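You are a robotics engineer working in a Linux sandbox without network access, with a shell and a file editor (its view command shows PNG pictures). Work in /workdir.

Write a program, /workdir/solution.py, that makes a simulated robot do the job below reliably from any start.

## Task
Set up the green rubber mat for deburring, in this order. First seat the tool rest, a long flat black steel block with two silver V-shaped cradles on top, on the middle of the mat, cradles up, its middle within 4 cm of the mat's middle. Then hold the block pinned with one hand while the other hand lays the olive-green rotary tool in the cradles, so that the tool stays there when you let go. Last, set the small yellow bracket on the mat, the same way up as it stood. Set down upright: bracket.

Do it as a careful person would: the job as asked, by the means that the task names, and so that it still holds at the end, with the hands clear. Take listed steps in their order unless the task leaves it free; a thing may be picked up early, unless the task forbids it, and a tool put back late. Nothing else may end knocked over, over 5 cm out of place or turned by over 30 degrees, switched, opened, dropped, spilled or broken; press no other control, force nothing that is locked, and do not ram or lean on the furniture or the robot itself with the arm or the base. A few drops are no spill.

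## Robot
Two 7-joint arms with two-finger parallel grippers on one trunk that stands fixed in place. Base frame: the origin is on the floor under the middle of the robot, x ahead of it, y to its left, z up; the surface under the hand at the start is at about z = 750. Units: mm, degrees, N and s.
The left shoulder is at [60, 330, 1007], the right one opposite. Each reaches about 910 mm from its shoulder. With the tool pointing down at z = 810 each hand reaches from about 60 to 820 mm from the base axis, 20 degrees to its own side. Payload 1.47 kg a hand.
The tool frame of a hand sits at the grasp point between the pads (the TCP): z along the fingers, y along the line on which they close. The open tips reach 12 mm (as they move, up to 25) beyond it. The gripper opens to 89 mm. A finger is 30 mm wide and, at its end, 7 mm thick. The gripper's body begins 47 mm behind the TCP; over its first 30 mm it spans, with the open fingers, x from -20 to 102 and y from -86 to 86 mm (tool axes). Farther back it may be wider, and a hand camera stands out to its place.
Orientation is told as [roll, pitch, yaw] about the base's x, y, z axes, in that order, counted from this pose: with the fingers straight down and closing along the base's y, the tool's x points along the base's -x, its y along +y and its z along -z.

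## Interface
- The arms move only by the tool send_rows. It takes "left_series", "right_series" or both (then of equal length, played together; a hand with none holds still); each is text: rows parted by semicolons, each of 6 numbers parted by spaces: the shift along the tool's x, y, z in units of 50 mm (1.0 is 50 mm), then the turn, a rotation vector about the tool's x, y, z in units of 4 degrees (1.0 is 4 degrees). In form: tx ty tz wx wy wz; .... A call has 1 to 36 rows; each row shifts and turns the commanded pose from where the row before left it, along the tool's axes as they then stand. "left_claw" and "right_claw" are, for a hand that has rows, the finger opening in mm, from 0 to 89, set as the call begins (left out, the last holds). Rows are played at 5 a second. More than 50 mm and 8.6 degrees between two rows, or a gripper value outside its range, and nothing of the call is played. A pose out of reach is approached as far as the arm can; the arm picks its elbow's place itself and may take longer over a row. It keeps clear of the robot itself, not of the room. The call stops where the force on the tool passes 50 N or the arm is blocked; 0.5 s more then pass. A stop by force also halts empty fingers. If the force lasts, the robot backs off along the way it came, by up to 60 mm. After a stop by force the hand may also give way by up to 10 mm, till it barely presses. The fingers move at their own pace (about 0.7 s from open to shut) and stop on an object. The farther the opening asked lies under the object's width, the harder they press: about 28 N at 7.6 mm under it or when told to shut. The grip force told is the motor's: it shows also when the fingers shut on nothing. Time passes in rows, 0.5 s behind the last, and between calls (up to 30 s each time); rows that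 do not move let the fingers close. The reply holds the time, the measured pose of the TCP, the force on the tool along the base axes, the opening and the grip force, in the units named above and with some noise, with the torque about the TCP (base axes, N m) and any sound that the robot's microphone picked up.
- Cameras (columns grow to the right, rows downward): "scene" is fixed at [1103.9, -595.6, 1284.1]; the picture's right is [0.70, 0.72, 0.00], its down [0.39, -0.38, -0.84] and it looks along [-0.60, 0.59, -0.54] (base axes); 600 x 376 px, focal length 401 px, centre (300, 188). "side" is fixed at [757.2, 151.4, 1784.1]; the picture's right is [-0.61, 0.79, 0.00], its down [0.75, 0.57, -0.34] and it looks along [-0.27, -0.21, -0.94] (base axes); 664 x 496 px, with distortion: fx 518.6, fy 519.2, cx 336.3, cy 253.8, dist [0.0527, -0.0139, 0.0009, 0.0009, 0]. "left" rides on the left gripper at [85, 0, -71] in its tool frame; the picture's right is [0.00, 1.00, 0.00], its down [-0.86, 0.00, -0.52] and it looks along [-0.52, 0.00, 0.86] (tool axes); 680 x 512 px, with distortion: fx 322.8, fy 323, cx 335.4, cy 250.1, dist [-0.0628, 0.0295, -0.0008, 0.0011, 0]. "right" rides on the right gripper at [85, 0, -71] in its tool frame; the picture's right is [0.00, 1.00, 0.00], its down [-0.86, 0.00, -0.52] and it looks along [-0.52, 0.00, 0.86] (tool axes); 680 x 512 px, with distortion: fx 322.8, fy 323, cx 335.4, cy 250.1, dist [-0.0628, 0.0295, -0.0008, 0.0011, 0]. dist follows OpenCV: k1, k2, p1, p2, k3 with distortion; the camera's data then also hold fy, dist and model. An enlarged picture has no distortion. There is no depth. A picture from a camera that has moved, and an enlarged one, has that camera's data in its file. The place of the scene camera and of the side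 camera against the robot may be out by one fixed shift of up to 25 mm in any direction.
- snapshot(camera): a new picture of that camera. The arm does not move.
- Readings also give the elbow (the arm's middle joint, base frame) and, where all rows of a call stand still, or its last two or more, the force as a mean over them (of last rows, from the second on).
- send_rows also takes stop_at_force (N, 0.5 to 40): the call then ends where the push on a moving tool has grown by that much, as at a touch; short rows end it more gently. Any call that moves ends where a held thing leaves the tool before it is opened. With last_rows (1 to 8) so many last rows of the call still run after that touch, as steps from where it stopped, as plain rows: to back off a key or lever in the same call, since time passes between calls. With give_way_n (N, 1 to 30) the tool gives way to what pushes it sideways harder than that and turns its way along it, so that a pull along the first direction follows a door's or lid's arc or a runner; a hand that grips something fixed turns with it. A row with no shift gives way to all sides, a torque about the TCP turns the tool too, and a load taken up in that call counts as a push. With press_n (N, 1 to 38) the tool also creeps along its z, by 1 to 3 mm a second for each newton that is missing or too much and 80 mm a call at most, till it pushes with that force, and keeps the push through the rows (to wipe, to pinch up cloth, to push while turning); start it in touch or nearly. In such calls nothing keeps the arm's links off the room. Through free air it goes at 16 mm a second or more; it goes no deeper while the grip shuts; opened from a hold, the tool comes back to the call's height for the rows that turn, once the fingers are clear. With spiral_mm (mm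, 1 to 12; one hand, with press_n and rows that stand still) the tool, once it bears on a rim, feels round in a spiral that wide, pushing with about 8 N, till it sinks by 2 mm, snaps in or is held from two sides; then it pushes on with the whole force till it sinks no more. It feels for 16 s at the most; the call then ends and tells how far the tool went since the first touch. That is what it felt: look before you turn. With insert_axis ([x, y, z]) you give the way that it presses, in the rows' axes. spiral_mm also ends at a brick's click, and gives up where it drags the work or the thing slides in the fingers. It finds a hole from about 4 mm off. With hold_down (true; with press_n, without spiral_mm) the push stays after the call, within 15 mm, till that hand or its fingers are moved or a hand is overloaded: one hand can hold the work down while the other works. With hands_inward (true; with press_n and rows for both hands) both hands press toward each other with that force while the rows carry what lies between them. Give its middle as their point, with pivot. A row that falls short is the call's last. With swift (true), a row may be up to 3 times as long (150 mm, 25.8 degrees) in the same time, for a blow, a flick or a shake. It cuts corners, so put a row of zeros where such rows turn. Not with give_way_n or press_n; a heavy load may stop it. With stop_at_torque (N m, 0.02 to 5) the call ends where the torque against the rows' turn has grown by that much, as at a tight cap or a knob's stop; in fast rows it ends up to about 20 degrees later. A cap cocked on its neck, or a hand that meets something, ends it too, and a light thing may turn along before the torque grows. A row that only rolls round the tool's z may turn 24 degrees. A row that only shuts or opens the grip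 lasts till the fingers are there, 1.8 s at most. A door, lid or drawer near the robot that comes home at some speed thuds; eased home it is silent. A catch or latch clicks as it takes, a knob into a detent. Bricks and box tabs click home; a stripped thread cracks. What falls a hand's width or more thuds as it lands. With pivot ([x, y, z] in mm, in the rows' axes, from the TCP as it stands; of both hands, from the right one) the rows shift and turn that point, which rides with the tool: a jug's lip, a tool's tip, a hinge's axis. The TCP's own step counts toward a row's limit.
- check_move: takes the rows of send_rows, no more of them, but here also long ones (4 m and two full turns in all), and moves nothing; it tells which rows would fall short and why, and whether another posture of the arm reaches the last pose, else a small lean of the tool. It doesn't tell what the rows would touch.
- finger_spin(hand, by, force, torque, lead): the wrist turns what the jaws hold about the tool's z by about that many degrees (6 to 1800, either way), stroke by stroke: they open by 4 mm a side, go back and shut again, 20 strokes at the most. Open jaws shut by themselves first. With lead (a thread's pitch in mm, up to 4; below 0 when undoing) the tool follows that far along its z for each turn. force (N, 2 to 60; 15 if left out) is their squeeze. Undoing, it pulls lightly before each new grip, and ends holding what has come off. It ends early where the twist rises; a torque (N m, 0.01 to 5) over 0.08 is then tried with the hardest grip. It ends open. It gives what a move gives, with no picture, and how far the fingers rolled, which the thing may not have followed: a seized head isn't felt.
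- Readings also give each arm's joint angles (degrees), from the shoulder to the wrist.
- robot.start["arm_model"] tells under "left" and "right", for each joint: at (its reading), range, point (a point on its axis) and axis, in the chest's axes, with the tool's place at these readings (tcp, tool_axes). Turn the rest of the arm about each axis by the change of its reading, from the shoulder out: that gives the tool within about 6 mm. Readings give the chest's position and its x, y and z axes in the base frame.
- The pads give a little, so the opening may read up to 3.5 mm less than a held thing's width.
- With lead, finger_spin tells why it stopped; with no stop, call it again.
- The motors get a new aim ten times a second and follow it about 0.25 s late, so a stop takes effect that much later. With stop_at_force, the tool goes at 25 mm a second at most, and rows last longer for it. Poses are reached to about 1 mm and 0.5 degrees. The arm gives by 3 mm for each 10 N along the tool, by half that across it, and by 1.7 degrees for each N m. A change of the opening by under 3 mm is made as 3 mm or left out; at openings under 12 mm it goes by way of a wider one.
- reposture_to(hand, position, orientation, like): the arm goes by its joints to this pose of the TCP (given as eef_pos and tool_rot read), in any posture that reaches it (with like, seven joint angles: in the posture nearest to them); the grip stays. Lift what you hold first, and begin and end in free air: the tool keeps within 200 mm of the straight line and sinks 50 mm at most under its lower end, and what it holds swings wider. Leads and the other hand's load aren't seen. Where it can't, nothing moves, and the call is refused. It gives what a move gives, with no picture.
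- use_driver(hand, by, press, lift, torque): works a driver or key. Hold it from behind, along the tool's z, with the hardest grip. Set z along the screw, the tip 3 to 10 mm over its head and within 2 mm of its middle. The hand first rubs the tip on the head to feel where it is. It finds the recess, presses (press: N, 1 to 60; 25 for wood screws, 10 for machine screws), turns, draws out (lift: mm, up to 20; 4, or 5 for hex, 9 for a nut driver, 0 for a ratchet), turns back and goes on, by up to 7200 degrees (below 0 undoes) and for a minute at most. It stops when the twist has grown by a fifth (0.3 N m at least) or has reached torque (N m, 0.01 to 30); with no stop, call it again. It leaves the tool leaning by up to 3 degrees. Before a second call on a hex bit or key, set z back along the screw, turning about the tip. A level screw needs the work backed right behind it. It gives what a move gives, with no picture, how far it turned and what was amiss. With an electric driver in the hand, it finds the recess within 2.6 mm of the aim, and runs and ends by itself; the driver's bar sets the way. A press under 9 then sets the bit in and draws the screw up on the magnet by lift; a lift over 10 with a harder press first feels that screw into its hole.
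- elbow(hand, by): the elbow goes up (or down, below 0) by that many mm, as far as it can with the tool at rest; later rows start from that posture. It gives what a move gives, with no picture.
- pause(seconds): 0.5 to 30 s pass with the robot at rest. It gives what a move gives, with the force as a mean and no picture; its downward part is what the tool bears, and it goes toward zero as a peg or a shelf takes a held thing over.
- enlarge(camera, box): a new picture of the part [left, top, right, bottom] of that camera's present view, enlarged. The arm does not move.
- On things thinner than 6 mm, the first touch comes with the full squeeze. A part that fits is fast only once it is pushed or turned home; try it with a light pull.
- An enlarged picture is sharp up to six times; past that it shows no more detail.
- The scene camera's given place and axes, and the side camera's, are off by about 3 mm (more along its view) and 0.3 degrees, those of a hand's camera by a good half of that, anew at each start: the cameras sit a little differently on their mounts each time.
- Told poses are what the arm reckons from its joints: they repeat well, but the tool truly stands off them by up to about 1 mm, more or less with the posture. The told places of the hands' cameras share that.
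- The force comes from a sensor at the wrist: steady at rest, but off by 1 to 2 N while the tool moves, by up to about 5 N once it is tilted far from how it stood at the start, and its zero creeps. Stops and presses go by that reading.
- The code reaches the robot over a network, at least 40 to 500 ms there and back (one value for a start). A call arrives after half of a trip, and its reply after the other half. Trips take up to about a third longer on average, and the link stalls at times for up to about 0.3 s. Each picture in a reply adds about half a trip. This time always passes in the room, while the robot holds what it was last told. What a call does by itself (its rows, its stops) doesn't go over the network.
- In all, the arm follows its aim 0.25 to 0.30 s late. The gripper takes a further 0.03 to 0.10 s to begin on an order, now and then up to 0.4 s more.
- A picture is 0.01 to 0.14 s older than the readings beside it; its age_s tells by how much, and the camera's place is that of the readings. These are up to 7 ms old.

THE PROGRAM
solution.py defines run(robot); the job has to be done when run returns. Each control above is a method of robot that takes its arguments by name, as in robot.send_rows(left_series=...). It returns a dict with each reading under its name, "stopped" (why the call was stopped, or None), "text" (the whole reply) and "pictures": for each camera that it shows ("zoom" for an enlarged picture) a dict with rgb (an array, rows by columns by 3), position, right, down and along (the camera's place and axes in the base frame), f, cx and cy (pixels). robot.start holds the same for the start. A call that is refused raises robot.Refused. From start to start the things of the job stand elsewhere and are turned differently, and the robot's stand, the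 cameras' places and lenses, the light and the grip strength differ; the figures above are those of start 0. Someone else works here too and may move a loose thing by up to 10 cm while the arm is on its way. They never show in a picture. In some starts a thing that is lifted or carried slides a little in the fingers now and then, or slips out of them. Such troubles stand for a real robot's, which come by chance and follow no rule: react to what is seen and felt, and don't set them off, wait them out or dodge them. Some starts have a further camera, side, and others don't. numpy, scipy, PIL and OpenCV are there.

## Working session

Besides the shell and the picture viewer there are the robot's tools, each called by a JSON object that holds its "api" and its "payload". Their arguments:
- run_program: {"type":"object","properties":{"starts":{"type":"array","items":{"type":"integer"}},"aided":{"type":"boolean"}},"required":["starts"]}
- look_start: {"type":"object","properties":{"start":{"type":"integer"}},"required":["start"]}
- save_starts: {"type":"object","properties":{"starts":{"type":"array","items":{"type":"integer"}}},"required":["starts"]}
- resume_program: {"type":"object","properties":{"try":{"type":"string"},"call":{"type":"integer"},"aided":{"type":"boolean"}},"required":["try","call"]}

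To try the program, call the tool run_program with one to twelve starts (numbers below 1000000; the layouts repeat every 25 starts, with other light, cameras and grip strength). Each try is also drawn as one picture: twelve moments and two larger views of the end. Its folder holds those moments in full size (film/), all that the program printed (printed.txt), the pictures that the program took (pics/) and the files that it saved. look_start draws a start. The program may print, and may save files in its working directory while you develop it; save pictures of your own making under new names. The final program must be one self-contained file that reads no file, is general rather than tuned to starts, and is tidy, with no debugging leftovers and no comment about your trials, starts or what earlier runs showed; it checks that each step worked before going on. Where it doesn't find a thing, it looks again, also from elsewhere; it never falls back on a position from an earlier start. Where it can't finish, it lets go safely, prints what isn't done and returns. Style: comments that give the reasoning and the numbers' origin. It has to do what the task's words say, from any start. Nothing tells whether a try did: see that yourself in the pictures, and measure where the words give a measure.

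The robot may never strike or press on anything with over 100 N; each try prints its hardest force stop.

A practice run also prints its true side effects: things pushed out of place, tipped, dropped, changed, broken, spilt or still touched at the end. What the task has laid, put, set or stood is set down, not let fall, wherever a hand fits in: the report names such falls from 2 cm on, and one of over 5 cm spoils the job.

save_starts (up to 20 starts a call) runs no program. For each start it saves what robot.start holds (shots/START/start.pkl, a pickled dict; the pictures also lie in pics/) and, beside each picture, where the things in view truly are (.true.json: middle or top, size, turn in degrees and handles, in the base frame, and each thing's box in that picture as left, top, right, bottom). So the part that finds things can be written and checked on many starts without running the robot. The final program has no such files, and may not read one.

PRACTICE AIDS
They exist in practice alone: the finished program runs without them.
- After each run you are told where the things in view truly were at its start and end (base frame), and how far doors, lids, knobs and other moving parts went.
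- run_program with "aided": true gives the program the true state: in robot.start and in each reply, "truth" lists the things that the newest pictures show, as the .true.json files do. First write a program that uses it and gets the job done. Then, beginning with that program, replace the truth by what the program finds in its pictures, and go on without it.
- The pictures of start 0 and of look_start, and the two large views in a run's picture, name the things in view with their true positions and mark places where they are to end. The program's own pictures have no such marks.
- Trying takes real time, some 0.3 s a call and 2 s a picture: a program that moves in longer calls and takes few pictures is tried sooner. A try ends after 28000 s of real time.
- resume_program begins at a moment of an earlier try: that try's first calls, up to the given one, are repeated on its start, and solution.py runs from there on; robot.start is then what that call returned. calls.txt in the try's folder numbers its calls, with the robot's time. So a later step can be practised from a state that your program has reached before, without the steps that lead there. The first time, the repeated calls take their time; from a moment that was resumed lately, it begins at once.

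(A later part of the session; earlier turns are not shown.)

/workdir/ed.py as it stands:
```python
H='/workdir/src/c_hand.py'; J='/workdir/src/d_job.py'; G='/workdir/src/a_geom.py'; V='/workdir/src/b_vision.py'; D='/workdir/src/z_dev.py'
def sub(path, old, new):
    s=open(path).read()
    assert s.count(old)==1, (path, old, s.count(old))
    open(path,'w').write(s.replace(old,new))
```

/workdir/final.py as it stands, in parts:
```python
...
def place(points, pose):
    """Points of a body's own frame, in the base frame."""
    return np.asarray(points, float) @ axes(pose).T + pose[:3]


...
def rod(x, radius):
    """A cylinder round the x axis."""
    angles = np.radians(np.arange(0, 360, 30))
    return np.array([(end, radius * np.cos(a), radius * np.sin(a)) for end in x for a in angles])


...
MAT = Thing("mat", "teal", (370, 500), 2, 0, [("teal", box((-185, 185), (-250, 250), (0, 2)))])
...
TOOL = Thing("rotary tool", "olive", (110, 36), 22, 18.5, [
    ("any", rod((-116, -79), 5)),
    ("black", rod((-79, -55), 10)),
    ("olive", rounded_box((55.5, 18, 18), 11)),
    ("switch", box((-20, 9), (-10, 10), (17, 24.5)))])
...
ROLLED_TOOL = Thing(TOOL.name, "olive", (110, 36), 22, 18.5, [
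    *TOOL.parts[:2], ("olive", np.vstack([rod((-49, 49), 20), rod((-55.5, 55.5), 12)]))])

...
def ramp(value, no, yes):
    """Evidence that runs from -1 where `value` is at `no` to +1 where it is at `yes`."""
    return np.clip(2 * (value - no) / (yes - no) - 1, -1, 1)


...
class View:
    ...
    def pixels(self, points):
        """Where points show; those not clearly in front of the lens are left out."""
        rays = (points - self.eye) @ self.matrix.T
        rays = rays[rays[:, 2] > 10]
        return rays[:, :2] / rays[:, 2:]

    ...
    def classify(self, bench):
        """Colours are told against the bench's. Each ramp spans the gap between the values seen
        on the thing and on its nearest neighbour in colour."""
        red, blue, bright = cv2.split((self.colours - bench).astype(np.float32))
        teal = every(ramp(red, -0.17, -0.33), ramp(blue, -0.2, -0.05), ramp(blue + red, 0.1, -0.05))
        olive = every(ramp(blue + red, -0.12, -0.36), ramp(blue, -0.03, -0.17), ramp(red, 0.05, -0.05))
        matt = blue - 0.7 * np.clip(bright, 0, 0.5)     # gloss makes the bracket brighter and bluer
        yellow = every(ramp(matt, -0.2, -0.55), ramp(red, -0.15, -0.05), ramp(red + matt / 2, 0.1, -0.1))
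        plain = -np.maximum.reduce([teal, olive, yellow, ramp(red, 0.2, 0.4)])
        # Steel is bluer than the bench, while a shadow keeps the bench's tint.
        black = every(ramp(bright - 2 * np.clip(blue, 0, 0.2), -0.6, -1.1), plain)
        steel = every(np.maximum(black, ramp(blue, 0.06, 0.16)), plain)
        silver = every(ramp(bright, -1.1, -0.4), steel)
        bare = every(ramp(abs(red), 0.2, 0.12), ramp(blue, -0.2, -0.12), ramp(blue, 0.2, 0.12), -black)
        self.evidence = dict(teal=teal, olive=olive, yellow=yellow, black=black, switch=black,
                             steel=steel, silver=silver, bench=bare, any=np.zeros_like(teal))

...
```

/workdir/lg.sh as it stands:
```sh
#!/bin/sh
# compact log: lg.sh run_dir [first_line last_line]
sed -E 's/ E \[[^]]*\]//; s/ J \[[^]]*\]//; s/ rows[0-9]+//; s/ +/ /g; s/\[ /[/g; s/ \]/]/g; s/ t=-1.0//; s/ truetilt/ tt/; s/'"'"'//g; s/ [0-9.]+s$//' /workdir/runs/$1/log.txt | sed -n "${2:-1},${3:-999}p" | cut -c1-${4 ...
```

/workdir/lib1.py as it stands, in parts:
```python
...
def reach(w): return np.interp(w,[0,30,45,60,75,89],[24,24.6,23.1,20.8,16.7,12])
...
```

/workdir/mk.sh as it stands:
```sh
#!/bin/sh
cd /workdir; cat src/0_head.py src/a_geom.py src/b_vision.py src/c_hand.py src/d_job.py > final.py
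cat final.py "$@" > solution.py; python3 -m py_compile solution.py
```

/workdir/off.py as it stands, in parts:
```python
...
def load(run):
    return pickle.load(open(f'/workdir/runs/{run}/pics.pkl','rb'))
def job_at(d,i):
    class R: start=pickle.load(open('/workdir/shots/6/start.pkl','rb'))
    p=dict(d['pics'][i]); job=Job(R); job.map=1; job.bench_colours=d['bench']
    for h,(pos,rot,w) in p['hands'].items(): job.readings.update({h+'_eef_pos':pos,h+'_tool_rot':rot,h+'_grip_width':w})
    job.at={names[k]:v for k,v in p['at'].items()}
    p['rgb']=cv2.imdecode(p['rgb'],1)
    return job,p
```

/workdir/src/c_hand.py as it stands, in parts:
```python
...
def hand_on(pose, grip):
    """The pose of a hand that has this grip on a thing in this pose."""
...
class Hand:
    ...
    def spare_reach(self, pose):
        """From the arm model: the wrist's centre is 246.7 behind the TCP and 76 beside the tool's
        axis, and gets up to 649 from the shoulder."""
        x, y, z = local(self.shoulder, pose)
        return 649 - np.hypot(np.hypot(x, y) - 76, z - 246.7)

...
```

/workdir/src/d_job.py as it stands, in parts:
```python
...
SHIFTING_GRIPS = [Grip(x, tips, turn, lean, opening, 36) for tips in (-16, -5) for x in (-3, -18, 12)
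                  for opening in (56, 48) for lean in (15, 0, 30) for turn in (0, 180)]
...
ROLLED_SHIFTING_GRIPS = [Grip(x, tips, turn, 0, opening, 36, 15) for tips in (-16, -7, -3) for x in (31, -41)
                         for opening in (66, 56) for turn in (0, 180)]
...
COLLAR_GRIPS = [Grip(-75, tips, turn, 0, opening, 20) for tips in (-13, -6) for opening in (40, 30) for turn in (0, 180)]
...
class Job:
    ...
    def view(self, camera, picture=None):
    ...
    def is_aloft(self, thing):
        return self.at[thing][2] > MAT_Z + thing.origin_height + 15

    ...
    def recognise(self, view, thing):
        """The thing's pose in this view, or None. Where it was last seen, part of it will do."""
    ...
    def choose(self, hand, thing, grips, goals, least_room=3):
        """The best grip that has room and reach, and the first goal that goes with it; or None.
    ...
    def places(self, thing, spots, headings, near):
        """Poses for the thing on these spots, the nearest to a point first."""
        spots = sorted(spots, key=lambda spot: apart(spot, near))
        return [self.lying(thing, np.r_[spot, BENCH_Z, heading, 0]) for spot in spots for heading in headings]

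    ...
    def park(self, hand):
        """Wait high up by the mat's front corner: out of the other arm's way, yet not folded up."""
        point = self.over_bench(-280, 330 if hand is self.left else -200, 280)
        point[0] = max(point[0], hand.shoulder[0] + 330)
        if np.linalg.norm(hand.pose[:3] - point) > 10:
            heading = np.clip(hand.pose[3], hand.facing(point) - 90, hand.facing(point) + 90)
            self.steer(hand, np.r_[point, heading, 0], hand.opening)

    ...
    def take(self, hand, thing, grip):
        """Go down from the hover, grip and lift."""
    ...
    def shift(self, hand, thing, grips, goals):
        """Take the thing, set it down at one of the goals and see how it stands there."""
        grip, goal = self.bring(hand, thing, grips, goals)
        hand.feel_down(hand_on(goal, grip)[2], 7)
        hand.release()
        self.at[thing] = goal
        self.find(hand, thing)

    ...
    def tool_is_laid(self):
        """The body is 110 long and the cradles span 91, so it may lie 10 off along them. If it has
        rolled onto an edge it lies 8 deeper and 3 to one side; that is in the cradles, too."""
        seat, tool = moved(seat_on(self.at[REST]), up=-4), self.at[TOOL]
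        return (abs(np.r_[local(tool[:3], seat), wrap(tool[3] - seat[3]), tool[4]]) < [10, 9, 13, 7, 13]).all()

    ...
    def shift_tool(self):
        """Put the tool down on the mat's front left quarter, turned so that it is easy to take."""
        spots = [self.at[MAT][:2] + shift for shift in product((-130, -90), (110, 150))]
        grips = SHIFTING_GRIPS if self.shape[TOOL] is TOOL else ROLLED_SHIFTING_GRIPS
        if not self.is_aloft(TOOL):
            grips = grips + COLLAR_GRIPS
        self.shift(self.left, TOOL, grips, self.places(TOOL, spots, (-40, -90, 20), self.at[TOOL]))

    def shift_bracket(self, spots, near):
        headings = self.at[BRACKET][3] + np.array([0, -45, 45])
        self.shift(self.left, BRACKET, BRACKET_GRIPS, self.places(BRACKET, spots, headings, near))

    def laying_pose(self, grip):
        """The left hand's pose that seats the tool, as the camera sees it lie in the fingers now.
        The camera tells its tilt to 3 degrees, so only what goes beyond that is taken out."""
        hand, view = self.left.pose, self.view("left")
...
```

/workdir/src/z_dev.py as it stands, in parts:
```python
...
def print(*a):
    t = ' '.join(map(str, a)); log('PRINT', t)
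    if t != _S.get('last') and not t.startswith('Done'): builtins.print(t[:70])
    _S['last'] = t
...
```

```bash
cd /workdir && cat off.py; python3 - <<'E'
import pickle,cv2,numpy as np
d=pickle.load(open('runs/020_start23/pics.pkl','rb'))
ims=[cv2.imdecode(d['pics'][i]['rgb'],1) for i in (15,16,17,18)]
m=np.vstack([np.hstack(ims[:2]),np.hstack(ims[2:])])
cv2.imwrite('v/a.png',m[:,:,::-1])
print(d['pics'][18]['at'])
E
sh lg.sh 020_start12 1 999 200 | grep -n -A200 "DROP" | head -130
```

```text
# offline replay of a run's pictures: off.py run thing first
import sys,pickle; sys.path.insert(0,'/workdir')
from final import *
np.set_printoptions(suppress=True,precision=1)
names={t.name:t for t in (MAT,REST,TOOL,BRACKET)}
def load(run):
    return pickle.load(open(f'/workdir/runs/{run}/pics.pkl','rb'))
def job_at(d,i):
    class R: start=pickle.load(open('/workdir/shots/6/start.pkl','rb'))
    p=dict(d['pics'][i]); job=Job(R); job.map=1; job.bench_colours=d['bench']
    for h,(pos,rot,w) in p['hands'].items(): job.readings.update({h+'_eef_pos':pos,h+'_tool_rot':rot,h+'_grip_width':w})
    job.at={names[k]:v for k,v in p['at'].items()}
    p['rgb']=cv2.imdecode(p['rgb'],1)
    return job,p
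{'mat': array([ 5.96311830e+02, -1.76642065e+02,  7.50000000e+02, -3.44607868e-01,
        0.00000000e+00]), 'tool rest': array([ 595.55787396, -181.56858817,  752.        ,  292.11214053,
          0.        ]), 'rotary tool': array([ 641.85764724, -165.38983022,  770.5       ,  211.22775689,
          0.        ]), 'bracket': array([444.01156974, 168.76925156, 750.        ,  32.17444119,
         0.        ])}
97:DROP 37.92919714672815 -7.866682806170674
98- #67 L t=117.0 [653.2 -167.6 850.5] [0.2 30. 112.9] F [-0.1 -0.2 -2.1] w 36.1 27.3 
99- #68 L t=118.4 [653.3 -166.8 850.6] [0.4 29.8 113.1] F [0.1 -0.1 -0.1] w 80.1 0.1 
100- #69 L t=119.4 [653.4 -166.7 879.8] [0.1 30.1 112.9] F [0.1 -0.3 -0.3] w 80.1 0.1 
101- #70 L t=120.9 [653.5 -167. 880.4] [0. 30.1 112.9] F [0.3 -0.2 -0.3] w 0.0 22.5 
102-PRINT Setback: test drop
103- #72 pic12 left
104- SEE rotary tool [637.2 -182.9 770.5 -60.6 0.] err [-9. 8.2 0.5 83.4] tt 90.0 {in sight: 0.52, black: 0.0, olive: 0.85, ring: 1.0}
105-LAY_TOOL
106- #73 L t=124.7 [676.3 -128.2 892.6] [0.1 30. 112.9] F [0. -0.2 -0.1] w 88.8 0.1 
107- #74 pic13 left
108- SEE rotary tool [637.5 -184.6 770.5 301. 0.] err [-8.2 9.8 0.5 85.] tt 90.0 {in sight: 1.0, black: 0.7, olive: 0.8, ring: 0.98}
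109- CHOOSE None
110- #75 R t=127.6 [729.5 -284.3 849.8] [0.4 -29.5 90.5] F [0.5 -0.2 0.2] w 0.0 15.7 
111- #76 R t=128.5 [730.6 -284.9 858.8] [0.2 -30. 90.7] F [0.9 0. 0.1] w 0.0 15.4 
112- #77 R t=131.8 [415.4 -378.7 1028.3] [-0.2 0. 91.] F [0. 0. -0.1] w 0.0 14.9 
113-SHIFT_TOOL
114- #78 L t=133.8 [599.1 -120.1 840.2] [-0.3 0.1 121.] F [-0.1 0. -0.2] w 29.7 0.0 
115- #79 pic14 left
116- SEE rotary tool [639.3 -185. 770.5 301.6 0.] err [-20.7 -5.8 0.5 -145.4] tt 90.0 {in sight: 0.75, black: 0.85, olive: 0.91, ring: 0.95}
117- TAKE rotary tool (-75, -6, 0, 0, 40, 20, 0)
118- #80 L t=136.4 [600. -121.2 846.2] [0.4 0. 121.5] F [-0.1 -0.4 0.] w 39.5 0.0 
119- #81 L t=140.2 [600. -121.4 790.3] [0. -0.3 121.4] F [0.1 -0.3 -0.1] w 39.5 0.1 
120- #82 L t=141.5 [599.9 -121.3 790.1] [-0.1 -0.3 121.4] F [0.5 -0.1 0.] w 21.6 27.9 
121- #83 L t=142.6 [599.5 -120.6 805.8] [0.1 -0.3 121.4] F [0.1 -0.5 -2.4] w 21.6 28.0 
122- ROUTE [array([602. , -117.2, 804.9, -90. , 0.]), array([604.5, 6.2, 804.9, -90. , 0.])]
123- #84 L t=145.6 [604.5 5.9 805.2] [-0.3 0. 90.3] F [0.2 0.2 -2.6] w 21.6 28.4 
124- #85 L t=147.2 [604.9 6.3 790.] [0.1 0.2 90.3] F [0. 0. -2.] w 21.6 28.5 TOUCH
125- #86 L t=148.3 [604.3 5.5 790.] [0.1 0.2 90.3] F [0.1 -0.1 0.2] w 26.0 0.0 
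126- #87 L t=149.6 [604.3 5.6 789.9] [0.1 0.2 90.3] F [0.1 -0.2 0.1] w 50.1 0.0 
127- #88 L t=150.8 [604.2 5.4 848.2] [0. 0.2 90.3] F [-0.1 -0.1 -0.1] w 50.1 0.1 
128- #89 pic15 left
129- SEE rotary tool [604.7 -68.6 770.5 -88.9 0.] err [-19.5 -6.3 0.5 -140.9] tt 90.0 {in sight: 0.78, black: 0.82, olive: 0.77, ring: 0.97}
130-LAY_TOOL
131-PIN
132- #90 R t=155.3 [725.6 -280.7 859.3] [-0.1 -30. 90.8] F [0.9 0. 0.] w 0.0 15.5 
133- #91 R t=157.3 [726.3 -245.1 799.2] [0. -30. 90.8] F [1. -0.1 0.3] w 0.0 15.1 
134- #92 R t=158.8 [726.4 -245.4 788.6] [0. -30. 90.8] F [0.5 -0.4 1.3] w 0.0 15.7 TOUCH
135- #93 R t=160.5 [726.5 -245.4 788.5] [-0.3 -30. 91.] F [-5.2 -1.2 13.4] w 0.0 21.9 
136-OVERVIEW
137- #94 L t=163.8 [505.6 -48.6 1008.8] [0. 30. 144.9] F [0.1 -0.2 0.] w 88.8 0.0 
138- #95 pic16 left
139- SEE mat [695.7 -179. 750. 0.2 0.] err [-0.3 -1. 0. 0.2] tt 0.0 {in sight: 0.68, teal: 0.84, ring: 1.0}
140- #96 L t=166.9 [676.4 -128.1 894.9] [-0.1 29.8 112.8] F [0.3 0. -0.1] w 88.8 0.2 
141- #97 pic17 left
142- SEE tool rest [697.4 -176.3 752. 292.6 0.] err [-1.2 -1.2 0. 0.6] tt 0.0 {in sight: 0.91, black: 0.91, steel: 0.94, silver: 0.75, ring: 0.99}
143-LAY_TOOL
144- #98 L t=170.4 [603.7 -20.2 848.2] [0.2 30.3 91.1] F [0.3 0. -0.1] w 66.1 0.0 
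145- #99 L t=171.2 [603.9 -18.9 850.] [-0.1 29.9 90.9] F [0.3 -0.1 -0.1] w 66.1 0.0 
146- #100 pic18 left
147- SEE rotary tool [604.6 -67.9 770.5 -89.2 0.] err [-4. 7.2 0.5 54.8] tt 90.0 {in sight: 1.0, black: 0.82, olive: 0.8, ring: 0.99}
148- TAKE rotary tool (-42, -7, 0, 30, 66, 36, 15)
149- #101 L t=173.4 [603.9 -18.9 850.] [-0.1 29.9 90.9] F [0.3 -0.2 -0.1] w 66.1 0.1 
150- #102 L t=176.4 [603.6 -18.3 791.9] [-0.1 29.9 90.9] F [0.1 0. -0.2] w 66.1 0.2 
151- #103 L t=178.2 [604.4 -18.1 792.5] [-0.2 29.9 90.9] F [1.2 -0.9 2.3] w 36.1 27.7 
152- #104 L t=179.4 [603.8 -18.4 807.4] [0.3 30. 91.1] F [0.3 0. -2.5] w 36.1 27.8 
153- #105 L t=182.1 [578. -163.1 807.9] [0.2 30. 112.7] F [0.1 -0.1 -2.3] w 36.1 28.0 
154- #106 pic19 left
155- LAYING [676.8 -123.5 838.5 292.6 30.] hand [578. -163.1 807.9 -67.3 30.] true slide [-0. 3.1 -0.4 90.]
156:DROP 48.49882257825364 5.738688565691735
157- #107 L t=184.5 [629.9 -137.5 863.5] [-0.2 30. 112.5] F [0.2 -0.1 -2.4] w 36.1 27.7 
158- #108 L t=185.8 [629.7 -137.6 863.7] [-0.4 30. 112.4] F [0. 0. -0.2] w 79.5 0.0 
159- #109 L t=186.8 [629.6 -137.5 893.7] [0.2 30.3 112.2] F [-0.1 -0.3 0.3] w 79.5 0.1 
160- #110 L t=188.3 [629.8 -137.4 893.3] [0.2 30.3 112.2] F [0.1 0. -0.2] w 0.0 21.7 
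161-PRINT Setback: test drop
162- #112 pic20 left
163- SEE rotary tool [641. -178.4 770.5 -65.8 0.] err [-9. 7.4 0.5 84.2] tt 90.0 {in sight: 0.6, black: 0.0, olive: 0.85, ring: 1.0}
164-LAY_TOOL
165- #113 L t=192.0 [676.8 -128.9 892.6] [0. 29.5 112.6] F [0.5 -0.2 -0.2] w 88.8 0.0 
166- #114 pic21 left
167- SEE rotary tool [641. -181.2 770.5 -66.3 0.] err [-7.6 9.8 0.5 83.7] tt 90.0 {in sight: 1.0, black: 0.74, olive: 0.86, ring: 0.99}
168- CHOOSE None
169- #115 R t=194.9 [727.2 -284.5 849.4] [0.4 -29.8 90.6] F [0.6 -0.2 -0.1] w 0.0 15.6 
170- #116 R t=195.8 [729.2 -284.8 858.9] [0. -30.3 90.8] F [0.8 0.1 0.2] w 0.0 15.9 
171- #117 R t=198.3 [415.6 -380.6 1030.1] [-0.2 0.1 91.1] F [-0.3 0.1 -0.3] w 0.0 14.7 
172-SHIFT_TOOL
173- #118 L t=200.0 [610.7 -112.8 846.4] [0.1 0.2 114.2] F [0.2 0.1 0.1] w 40.3 0.1 
174- #119 pic22 left
175- SEE rotary tool [642.5 -181.3 770.5 294.6 0.] err [-20.9 -4.5 0.5 -149.4] tt 90.0 {in sight: 0.76, black: 0.84, olive: 0.86, ring: 0.97}
176- TAKE rotary tool (-75, -6, 0, 0, 40, 20, 0)
177- #120 L t=202.3 [610.8 -112.8 847.7] [0.1 0.2 114.2] F [0.1 0.1 0.] w 40.3 0.0 
178- #121 L t=205.3 [611.7 -112.4 788.5] [-0.3 -0.1 114.2] F [0.2 -0.2 -0.1] w 40.3 0.0 
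179- #122 L t=206.6 [611.6 -112.5 788.6] [-0.4 -0.1 114.2] F [-1.3 2.5 6.4] w 21.6 27.8 
180- #123 L t=207.7 [610.6 -113. 804.4] [0. -0.1 114.2] F [0.2 -0.1 -2.4] w 21.6 28.1 
181- ROUTE [array([605.7, -113. , 804.9, -90. , 0.]), array([605.7, 6. , 804.9, -90. , 0.])]
182- #124 L t=211.1 [606.8 6. 805.4] [0. 0.2 90.3] F [0. -0.1 -2.5] w 21.6 28.4 
183- #125 L t=212.8 [606.2 5.9 788.6] [0. 0.1 90.3] F [0.1 -0.1 -2.3] w 21.6 27.8 TOUCH
184- #126 L t=214.0 [606.4 5.8 788.6] [-0.1 0.2 90.3] F [0.2 -0.2 -0.1] w 26.0 0.1 
185- #127 L t=215.1 [606.3 5.8 788.6] [0. 0.2 90.3] F [0.2 -0.1 0.] w 50.1 0.1 
186- #128 L t=216.4 [606.4 5.8 846.5] [0. 0.2 90.3] F [0.2 -0.3 0.] w 50.1 0.1 
187- #129 pic23 left
188- SEE rotary tool [606.5 -69.5 770.5 271.2 0.] err [-19.6 -6.1 0.5 -140.8] tt 90.0 {in sight: 0.77, black: 0.83, olive: 0.79, ring: 0.96}
189-LAY_TOOL
190-PIN
191- #130 R t=220.6 [726.3 -279.9 856.7] [0.2 -30.1 90.7] F [0.8 -0.3 -0.1] w 0.0 15.6 
192- #131 R t=221.8 [728. -246.2 802.3] [-0.4 -30. 90.5] F [0.9 0.2 0.5] w 0.0 15.2 
193- #132 R t=222.7 [726. -244.4 800.5] [0.5 -29.7 90.5] F [0.8 0. 0.3] w 0.0 15.7 
194- #133 R t=224.2 [726.6 -244.8 788.3] [-0.2 -29.9 90.9] F [0.7 0. 0.3] w 0.0 15.5 TOUCH
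195- #134 R t=225.9 [726.8 -244.7 788.2] [-0.5 -30. 91.1] F [-4.2 -1. 11.8] w 0.0 21.5 
196-OVERVIEW
197- #135 L t=228.4 [506. -48.1 1010.4] [0.3 30. 145.2] F [0.2 -0.3 -0.4] w 88.8 0.0 
198- #136 pic24 left
199- SEE mat [696.4 -178.6 750. 0.3 0.] err [-0.6 -0.6 0. 0.3] tt 0.0 {in sight: 0.68, teal: 0.84, ring: 1.0}
200- #137 L t=231.4 [677.4 -128.8 894.6] [-0.2 29.8 112.6] F [0.2 0.1 0.] w 88.8 0.0 
201- #138 pic25 left
202- SEE tool rest [698.7 -175.9 752. 292.6 0.] err [-1.5 -0.8 0. 0.6] tt 0.0 {in sight: 0.91, black: 0.91, steel: 0.92, silver: 0.73, ring: 0.98}
203-LAY_TOOL
204- #139 L t=235.0 [606.3 -19.9 847.9] [-0.1 30.2 91.2] F [0.4 0.2 0.1] w 66.1 0.1 
205- #140 L t=235.9 [605.9 -19.8 849.8] [0.1 29.6 91.4] F [0.3 0.1 -0.1] w 66.1 0.2 
206- #141 pic26 left
207- SEE rotary tool [606.6 -68.8 770.5 271.1 0.] err [-4.5 7.5 0.5 58.1] tt 90.0 {in sight: 1.0, black: 0.8, olive: 0.8, ring: 0.98}
208- TAKE rotary tool (-42, -7, 0, 30, 66, 36, 15)
209- #142 L t=237.8 [605.3 -20.2 850.3] [-0.2 30.2 90.7] F [0.3 0. 0.2] w 66.1 0.1 
210- #143 L t=240.8 [605.1 -19.2 792.1] [-0.1 30.2 90.7] F [0.3 -0.1 0.1] w 66.1 0.3 
211- #144 L t=242.2 [605.4 -19.2 792.] [0.2 30. 90.9] F [2.2 -0.2 0.] w 36.1 27.5 
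212- #145 L t=243.3 [605.2 -19.7 808.3] [0. 30.1 90.7] F [-0.1 -0.3 -1.9] w 36.1 28.1 
213- #146 L t=246.1 [579.2 -162.5 807.] [0. 30.2 112.8] F [0.2 -0.2 -2.6] w 36.1 28.0 
214- #147 pic27 left
215- LAYING [677.5 -123.2 837.7 292.6 30.2] hand [579.2 -162.5 807. -67.2 30.2] true slide [-16.9 8.8 -0.6 90.]
216:DROP 35.12846359188502 -8.999067803558546
217- #148 L t=248.4 [642.9 -128. 862.4] [-0.1 30. 112.3] F [0.4 -0.2 -3.1] w 36.1 28.2 
218- #149 L t=249.7 [642.4 -128.4 862.5] [-0.2 30.1 112.2] F [0.3 -0.2 0.] w 80.1 0.1 heard: click
219- #150 L t=250.7 [641.4 -128.6 892.6] [-0.2 30.1 112.2] F [0.2 -0.3 0.] w 80.1 0.1 
220- #151 L t=252.3 [641.9 -128.6 892.4] [-0.1 30. 112.3] F [0.2 -0.2 -0.3] w 0.0 22.5 
221-PRINT Setback: test drop
222- #153 pic28 left
223- SEE rotary tool [605. -200.1 770.5 297.1 0.] err [-10.9 -10.9 0.5 -83.9] tt 90.0 {in sight: 1.0, black: 0.73, olive: 0.71, ring: 0.95}
224-LAY_TOOL
225- #154 L t=256.1 [582.1 -156. 849.8] [0.5 30.3 117.4] F [0.1 -0.7 -0.1] w 66.1 0.1 
226- #155 pic29 left
```

View /workdir/v/a.png

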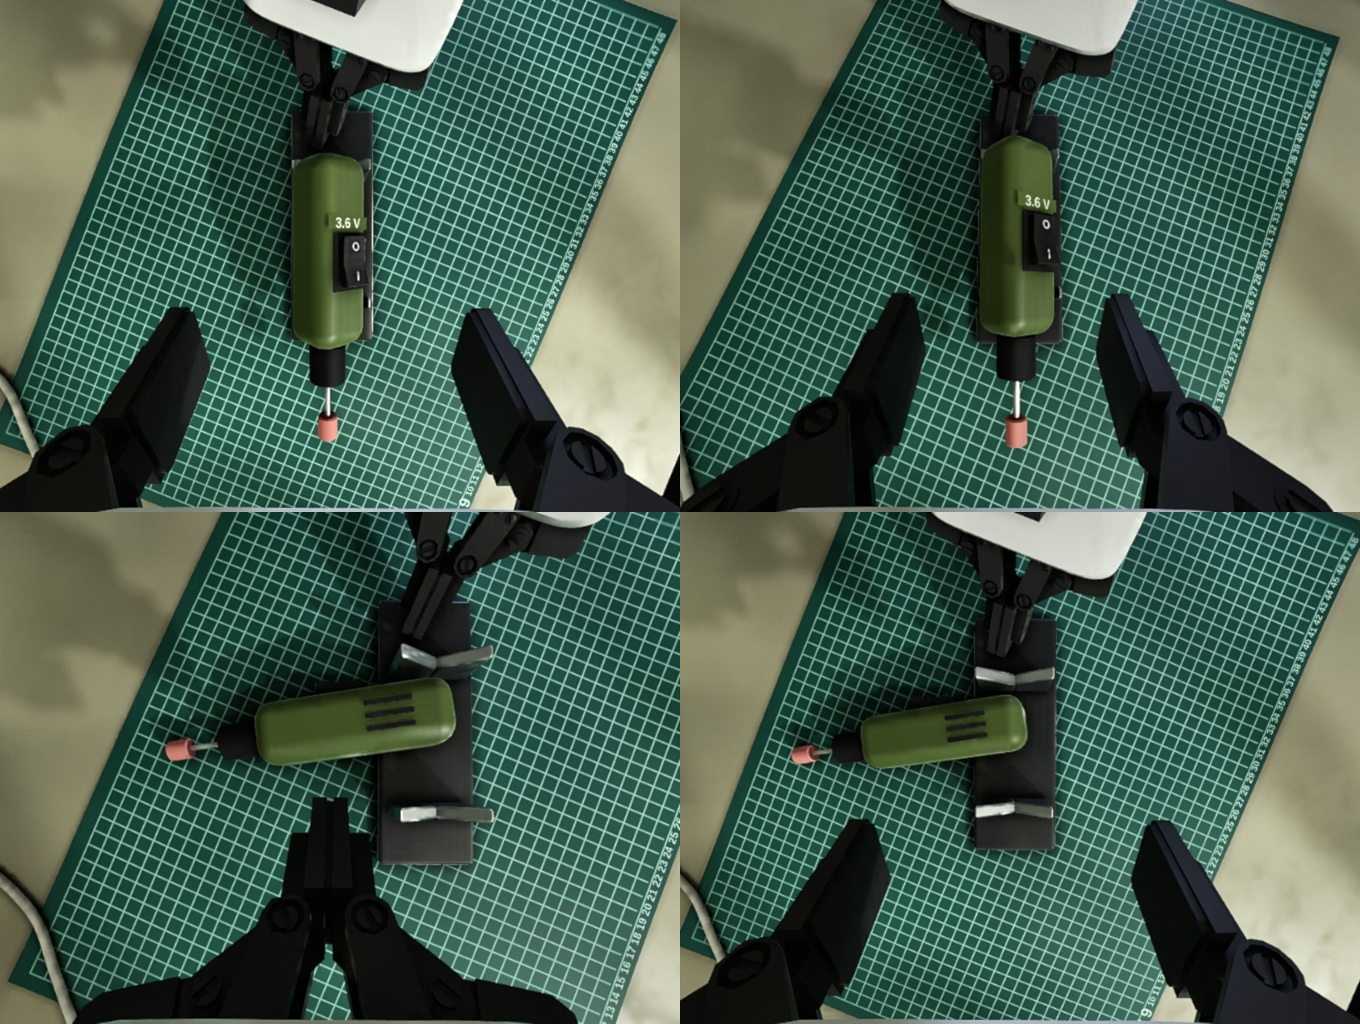

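```bash
cd /workdir && cat ev.py; python3 - <<'E'
import sys; sys.path.insert(0,'/workdir')
from off import *
d=load('020_start23'); job,p=job_at(d,19); job.map=None
for h in (job.left,job.right):
    print(h.side,[round(h.spare_reach(hand_on(job.at[TOOL],g))) for g in ROLLED_SHIFTING_GRIPS[:8]])
# stone colour
job.map=1
for run,i in (('020_start23',18),('020_start12',13),('018_start10',5),('018_start13',5),('018_start14',5),('018_start15',5),('018_start16',5),('018_start17',5)):
    d=load(run)
    for k,q in enumerate(d['pics']):
        f=[r for n,r in q.get('fits',[]) if n=='rotary tool' and r is not None]
        if not f: continue
        job,p=job_at(d,k); v=job.view(p['cam'],p)
        px=v.pixels(place([[x,0,0] for x in range(-122,-96,3)],f[0])).round().astype(int)
        if len(px)<9 or (px<0).any() or (px>=[680,512]).any(): continue
        c=v.colours-job.bench_colours[p['cam']]
        print(run,k,np.round(c[px[:,1],px[:,0],0]*100).astype(int), round(np.linalg.norm(v.eye-f[0][:3])))
E
```

```text
# offline: re-run recognise on all stored pictures. ev.py thingname run-glob...
from off import *
import glob,os
from multiprocessing import Pool
TN={'mat': 'green craft mat', 'tool rest': 'iron rest', 'rotary tool': 'rotary tool', 'bracket': 'rough bracket'}
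def tp(truth,thing):
    t=[t for t in truth or [] if t['name']==TN[thing.name] and 'centre' in t]
    if not t: return None
    t=t[0]; c=t['centre']
    if thing is MAT: return np.array([c[0], c[1], 750, t['yaw'] + (90 if t['size'][0] > 400 else 0), 0.])
    if thing is REST: return np.array([c[0], c[1], c[2] - 24, t['yaw'] + 90, t['tilt']])
    if thing is TOOL: return moved(np.array([*c, t['yaw'] + 90, t['tilt']]), 11)
    return np.array([c[0], c[1], c[2] - 21, t['yaw'], t['tilt']])
def one(a):
    run,thing=a; thing=names[thing]; d=load(run); out=[]
    for i,q in enumerate(d['pics']):
        if thing.name not in [f[0] for f in q.get('fits',[])]: continue
        job,p=job_at(d,i)
        if MAT not in job.at: continue
        v=job.view(p['cam'],p)
        for o in (TOOL,BRACKET,REST,MAT):
            if o is thing: break
            if o in job.at and (t:=tp(p['truth'],o)) is not None: v.hide(o,np.r_[t[:4],0],3)
        r=job.recognise(v,thing); t=tp(p['truth'],thing)
        if t is None: continue
        ra=v.rate(job.shape[thing],r if r is not None else np.r_[t[:4],0])
        e=None if r is None else np.r_[local(r[:3],np.r_[t[:4],0]),wrap(r[3]-t[3])]
        out.append((run,i,e,{k:round(float(x),2) for k,x in ra.items() if k!='any'}))
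    return out
if __name__=='__main__':
    cv2.setNumThreads(1)
    runs=[os.path.basename(os.path.dirname(f)) for g in sys.argv[2:] for f in sorted(glob.glob(f'runs/{g}*/pics.pkl'))]
    with Pool(2) as P: R=sum(P.map(one,[(r,sys.argv[1]) for r in runs]),[])
    ok=[r for r in R if r[2] is not None]; E=np.array([r[2] for r in ok])
    print(len(R),'looks',len(ok),'found; rms',np.sqrt((E**2).mean(0)),'max',abs(E).max(0))
    for k in ok[0][3]: print(' ',k,np.sort([r[3].get(k,9) for r in ok])[:6].tolist())
    for r in R:
        if r[2] is None or (abs(r[2])>[5,5,5,4]).any(): print(*r)
left [-51, -51, -51, -51, -28, -28, -28, -28]
right [88, 88, 88, 88, 157, 157, 157, 157]
020_start23 1 [39 37 30 33 34 35 36 29  3] 396
020_start23 4 [ 8 17 33 35 35 34 36 13  0] 172
020_start23 5 [-86 -86  44  43  43  42  45   6  -2] 171
020_start23 10 [-12 -13 -13 -13 -13 -13 -12 -12 -13] 217
020_start23 11 [-59   1  39  40  39  39  62   5  -2] 184
020_start23 14 [42 43 41 49 28  1 -5 -7 -8] 231
020_start23 15 [40 40 40 40 56  2 -2 -3 -4] 189
020_start23 16 [-62  33  38  38  38  37  62  -2  -4] 185
020_start23 17 [-107  -70  -77   41   47   48   49   46   32] 196
020_start23 18 [-82 -83 -36 -46 -83 -74 -47 -87 -68] 233
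020_start23 19 [-81 -79 -38 -45 -84 -71 -50 -86 -63] 234
020_start23 20 [-82 -82 -41 -40 -83 -77 -51 -87 -57] 233
020_start23 21 [-84 -84 -38 -43 -82 -79 -48 -86 -52] 233
020_start23 22 [-81 -82 -41 -41 -73 -78 -44 -85 -68] 234
020_start23 23 [-83 -82 -37 -49 -80 -71 -49 -87 -58] 232
020_start23 24 [-82 -82 -35 -44 -83 -82 -47 -86 -69] 233
020_start23 25 [-82 -81 -35 -45 -85 -83 -44 -83 -48] 234
020_start23 26 [-81 -78 -41 -40 -77 -71 -61 -86 -78] 234
020_start23 27 [-82 -83 -39 -49 -79 -76 -45 -87 -59] 233
020_start23 28 [-83 -83 -41 -41 -82 -78 -52 -89 -60] 233
020_start23 29 [-82 -82 -37 -46 -83 -82 -41 -83 -65] 233
020_start23 30 [-82 -80 -36 -56 -87 -83 -44 -86 -53] 233
020_start23 31 [-83 -82 -36 -40 -73 -70 -52 -87 -68] 233
020_start23 32 [-83 -80 -41 -51 -85 -80 -44 -85 -56] 234
020_start23 33 [-82 -82 -38 -45 -86 -79 -57 -87 -65] 233
020_start23 34 [-83 -81 -36 -43 -78 -80 -54 -85 -60] 233
020_start23 35 [-82 -84 -41 -47 -75 -80 -43 -86 -62] 232
020_start23 36 [-83 -84 -38 -53 -85 -80 -41 -86 -52] 233
020_start23 37 [-82 -80 -38 -47 -84 -72 -45 -86 -56] 233
020_start23 38 [-82 -82 -41 -43 -78 -78 -58 -85 -74] 233
020_start23 39 [-82 -83 -40 -48 -79 -77 -47 -85 -62] 234
020_start23 40 [-81 -80 -37 -40 -76 -76 -45 -85 -61] 233
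020_start23 41 [-82 -81 -35 -47 -78 -71 -45 -86 -60] 232
020_start23 42 [-81 -81 -38 -41 -78 -86 -49 -85 -59] 234
020_start23 43 [-82 -83 -37 -50 -77 -79 -40 -85 -57] 232
020_start23 44 [-83 -82 -43 -47 -84 -81 -42 -85 -62] 233
020_start23 45 [-82 -79 -36 -46 -83 -62 -51 -86 -65] 234
020_start23 46 [-81 -83 -42 -42 -81 -78 -44 -85 -71] 233
020_start23 47 [-83 -82 -39 -45 -84 -83 -46 -87 -48] 233
020_start12 1 [28 26 41 37 41 40 39 31  3] 394
020_start12 6 [23 42 42 44 44 44 77 18 -2] 171
020_start12 7 [ 2 33 48 48 49 50 79  9 -1] 190
020_start12 10 [-12  15  50  51  49  49  87   2  -2] 178
020_start12 12 [-10 -13 -12 -12 -11 -11 -12 -13 -12] 217
020_start12 13 [-57 -47  35  51  51  50  50  35  -2] 234
020_start12 14 [-46  28  44  44  44  43  75  -1  -3] 141
020_start12 15 [-87  35  47  47  48  47  83   2  -2] 149
020_start12 18 [-81 -79  43  50  50  49  52  22  -1] 184
020_start12 20 [  0  20  -6  -3 -13 -17  -9 -12   0] 227
020_start12 21 [-59 -54  34  54  53  51  50  22  -3] 233
020_start12 22 [-52  10  46  46  45  44 101   2  -2] 148
020_start12 23 [-89  28  50  50  48  46  74  -2  -2] 148
020_start12 26 [-47 -61  47  49  49  49  50  18  -1] 184
020_start12 28 [-42 -42  35  47  50  50  51  12  -4] 234
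020_start12 29 [-59 -42  46  47  47  47  60  10  -2] 184
020_start12 32 [-35  42  44  45  45  50  22  -3  -4] 198
020_start12 33 [-47  21  44  45  43  42  61  -3  -4] 196
018_start10 1 [34 34 38 48 49 50 49 32  0] 390
018_start10 4 [31 42 48 49 50 56 75 20  4] 170
018_start10 5 [14 52 54 54 53 66 48  1 -3] 172
018_start10 14 [-4 -3 39 54 53 70 49  1 -4] 178
018_start13 1 [29 25 28 31 33 32 33 18 -1] 390
018_start13 4 [15 76 39 42 44 42 58 58 16] 170
018_start13 5 [-1 19 48 47 46 44 69 16  1] 169
018_start13 8 [ -5  -4  -4  -9 -11  35  59  27   3] 177
018_start14 1 [34 35 41 44 44 46 47 31  5] 386
018_start14 9 [19 22 40 47 46 46 49 64  4] 171
018_start14 10 [-1  7 44 48 48 52 65 36  3] 170
018_start14 19 [-3 -3 -4 -2 16 57 42 -1 -6] 184
018_start14 20 [-6 -6 -5 -7 -7 16 82  9  0] 184
018_start15 1 [31 31 37 36 39 38 38 24  0] 394
018_start15 4 [61 41 43 43 44 51 71 14 -1] 171
018_start15 5 [17 53 54 54 53 60 52  0 -3] 170
018_start15 11 [-4 43 48 48 47 48 72 -2 -3] 179
018_start16 1 [20 28 21 27 33 37 37 26  0] 395
018_start16 4 [48 33 35 37 37 38 65 27  1] 171
018_start16 5 [ 9 48 51 50 49 58 55  2 -3] 169
018_start16 11 [-5 -1 47 51 50 52 77 -2 -4] 181
018_start17 1 [24 24 38 40 42 43 41 37  5] 394
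018_start17 5 [-3 63 43 46 46 46 67 55  0] 170
018_start17 6 [-2 22 48 50 50 48 73 25  2] 170
018_start17 12 [-4 -4 16 51 51 50 95  6  0] 182
018_start17 13 [-9 -8 -6 51 52 51 85  5  0] 183
```

```bash
cd /workdir && python3 - <<'E'
from ed import *
sub(G,'''    ("any", rod((-116, -79), 5)),
''','''    ("any", rod((-103, -79), 3)),
    ("pink", rod((-117, -103), 5)),
''')
sub(G,'*TOOL.parts[:2], ("olive"','*TOOL.parts[:3], ("olive"')
sub(V,'''        plain = -np.maximum.reduce([teal, olive, yellow, ramp(red, 0.2, 0.4)])''','''        pink = ramp(red, 0.15, 0.35)
        plain = -np.maximum.reduce([teal, olive, yellow, pink])''')
sub(V,'''dict(teal=teal, olive=olive, yellow=yellow, black=black, switch=black,''','''dict(teal=teal, olive=olive, yellow=yellow, pink=pink, black=black, switch=black,''')
sub(J,'''        """Put the tool down on the mat's front left quarter, turned so that it is easy to take."""
        spots = [self.at[MAT][:2] + shift for shift in product((-130, -90), (110, 150))]
        grips = SHIFTING_GRIPS if self.shape[TOOL] is TOOL else ROLLED_SHIFTING_GRIPS
        if not self.is_aloft(TOOL):
            grips = grips + COLLAR_GRIPS
        self.shift(self.left, TOOL, grips, self.places(TOOL, spots, (-40, -90, 20), self.at[TOOL]))
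''','''        """Put the tool down on the mat's front left quarter, turned so that it is easy to take.
        The right hand steps in where the left one has no room or reach."""
        spots = self.at[MAT][:2] + np.array([(-130, 70), *product((-130, -90), (110, 150))])
        goals = self.places(TOOL, spots, (-40, -90, 20), self.at[TOOL])
        grips = SHIFTING_GRIPS if self.shape[TOOL] is TOOL else ROLLED_SHIFTING_GRIPS
        if not self.is_aloft(TOOL):
            grips = grips + COLLAR_GRIPS
        if self.choose(self.left, TOOL, grips, goals):
            self.shift(self.left, TOOL, grips, goals)
        else:
            self.park(self.left)
            self.shift(self.right, TOOL, grips, goals)
            self.park(self.right)
''')
sub(J,'''        """The body is 110 long and the cradles span 91, so it may lie 10 off along them. If it has
        rolled onto an edge it lies 8 deeper and 3 to one side; that is in the cradles, too."""''','''        """The body is 110 long and the cradles stand 79 apart, so it lies on both till it is 15 off
        along them. Rolled onto an edge, it lies 8 deeper and 3 to one side; that will do, too."""''')
sub(J,'< [10, 9, 13, 7, 13])','< [12, 9, 13, 7, 13])')
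E
sh mk.sh src/z_dev.py && python3 ev.py "rotary tool" 011 014 018 && python3 - <<'E'
import sys; sys.path.insert(0,'/workdir')
from off import *
d=load('020_start23')
for i in (17,18,19):
    job,p=job_at(d,i); job.shape[TOOL]=ROLLED_TOOL; v=job.view(p['cam'],p); print(job.recognise(v,TOOL))
E
```

```text
149 looks 138 found; rms [ 3.7  1.3  6.1 45.4] max [ 14.8   3.6  26.9 179.8]
  in sight [0.75, 0.8, 0.82, 0.82, 0.82, 0.83]
  pink [-1.0, -1.0, -0.44, -0.38, -0.33, -0.32]
  black [0.15, 0.63, 0.63, 0.65, 0.65, 0.67]
  olive [0.54, 0.54, 0.55, 0.56, 0.56, 0.57]
  switch [0.31, 0.36, 0.39, 0.41, 0.42, 0.42]
  ring [0.79, 0.81, 0.81, 0.82, 0.82, 0.84]
011_start107 11 None {'in sight': 0.67, 'pink': 0.0, 'black': 0.0, 'olive': 0.47, 'switch': 0.87, 'ring': 0.99}
011_start107 12 [  6.7   1.4 -19.9 176.3] {'in sight': 0.8, 'pink': 0.0, 'black': 0.9, 'olive': 0.61, 'switch': 0.87, 'ring': 0.94}
011_start120 13 None {'in sight': 0.68, 'pink': 0.0, 'black': 0.0, 'olive': 0.4, 'switch': 0.86, 'ring': 0.85}
011_start120 14 [ 10.9  -0.9 -19.  178.6] {'in sight': 0.85, 'pink': 0.0, 'black': 0.81, 'olive': 0.69, 'switch': 0.88, 'ring': 0.98}
011_start127 11 None {'in sight': 0.68, 'pink': 0.0, 'black': 0.0, 'olive': 0.42, 'switch': 0.93, 'ring': 0.96}
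011_start127 12 [  9.9   0.4 -17.7 176.8] {'in sight': 0.82, 'pink': 0.0, 'black': 0.94, 'olive': 0.65, 'switch': 0.88, 'ring': 0.99}
014_start24 18 None {'in sight': 0.67, 'pink': 0.0, 'black': 0.0, 'olive': 0.47, 'switch': 0.81, 'ring': 0.94}
014_start24 19 [  7.4   2.3 -12.7 176. ] {'in sight': 0.75, 'pink': 0.0, 'black': 0.97, 'olive': 0.55, 'switch': 0.91, 'ring': 0.99}
014_start3 9 None {'in sight': 0.69, 'pink': 0.0, 'black': 0.0, 'olive': 0.48, 'switch': 0.75, 'ring': 0.93}
014_start3 10 [ 14.8  -1.  -26.9   4.6] {'in sight': 0.95, 'pink': -1.0, 'black': 0.85, 'olive': 0.77, 'switch': 0.84, 'ring': 0.87}
014_start36 9 None {'in sight': 0.69, 'pink': 0.0, 'black': 0.0, 'olive': 0.46, 'switch': 0.85, 'ring': 0.84}
014_start36 10 [  13.2    0.3  -20.6 -179.8] {'in sight': 0.84, 'pink': 0.0, 'black': 0.86, 'olive': 0.73, 'switch': 0.84, 'ring': 0.85}
014_start39 12 None {'in sight': 0.68, 'pink': 0.0, 'black': 0.0, 'olive': 0.38, 'switch': 0.73, 'ring': 0.71}
014_start39 13 [  13.3   -1.9  -21.4 -179.8] {'in sight': 0.82, 'pink': 0.0, 'black': 0.88, 'olive': 0.67, 'switch': 0.89, 'ring': 0.99}
014_start5 11 None {'in sight': 0.67, 'pink': 0.0, 'black': 0.0, 'olive': 0.53, 'switch': 0.69, 'ring': 0.97}
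014_start5 12 [  14.7   -0.6  -22.1 -178.6] {'in sight': 0.85, 'pink': 0.0, 'black': 0.79, 'olive': 0.73, 'switch': 0.86, 'ring': 0.92}
014_start6 9 None {'in sight': 0.7, 'pink': 0.0, 'black': 0.0, 'olive': 0.5, 'switch': 0.79, 'ring': 0.98}
014_start6 10 [ 11.5   2.5 -17.4 177. ] {'in sight': 0.82, 'pink': 0.0, 'black': 0.9, 'olive': 0.64, 'switch': 0.85, 'ring': 0.93}
014_start8 9 None {'in sight': 0.68, 'pink': 0.0, 'black': 0.0, 'olive': 0.45, 'switch': 0.85, 'ring': 0.99}
014_start8 10 [ 12.6   0.  -19.4 177.5] {'in sight': 0.83, 'pink': 0.0, 'black': 0.93, 'olive': 0.68, 'switch': 0.83, 'ring': 0.88}
014_start9 13 None {'in sight': 0.68, 'pink': 0.0, 'black': 0.0, 'olive': 0.51, 'switch': 0.89, 'ring': 0.95}
014_start9 14 [ 14.8   1.5 -26.3  -4. ] {'in sight': 0.94, 'pink': -1.0, 'black': 0.15, 'olive': 0.79, 'switch': 0.85, 'ring': 0.85}
018_start14 20 [ 0.8 -1.5 -5.6  0.2] {'in sight': 0.98, 'pink': 0.25, 'black': 0.65, 'olive': 0.8, 'switch': 0.87, 'ring': 0.98}
018_start17 13 [-1.  -0.6 -5.2  0.2] {'in sight': 0.97, 'pink': -0.22, 'black': 0.76, 'olive': 0.81, 'switch': 0.91, 'ring': 0.99}
018_start19 18 [ 0.6  0.7 -5.1  0.5] {'in sight': 0.98, 'pink': -0.44, 'black': 0.65, 'olive': 0.8, 'switch': 0.85, 'ring': 0.99}
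018_start6 15 [ 0.7  1.4 -5.2  0.2] {'in sight': 0.96, 'pink': 0.37, 'black': 0.69, 'olive': 0.77, 'switch': 0.89, 'ring': 0.98}
[ 640.7 -166.1  770.5  211.4    0. ]
[ 643.2 -164.4  770.5  211.2    0. ]
[ 643.4 -164.2  770.5  211.5    0. ]
```

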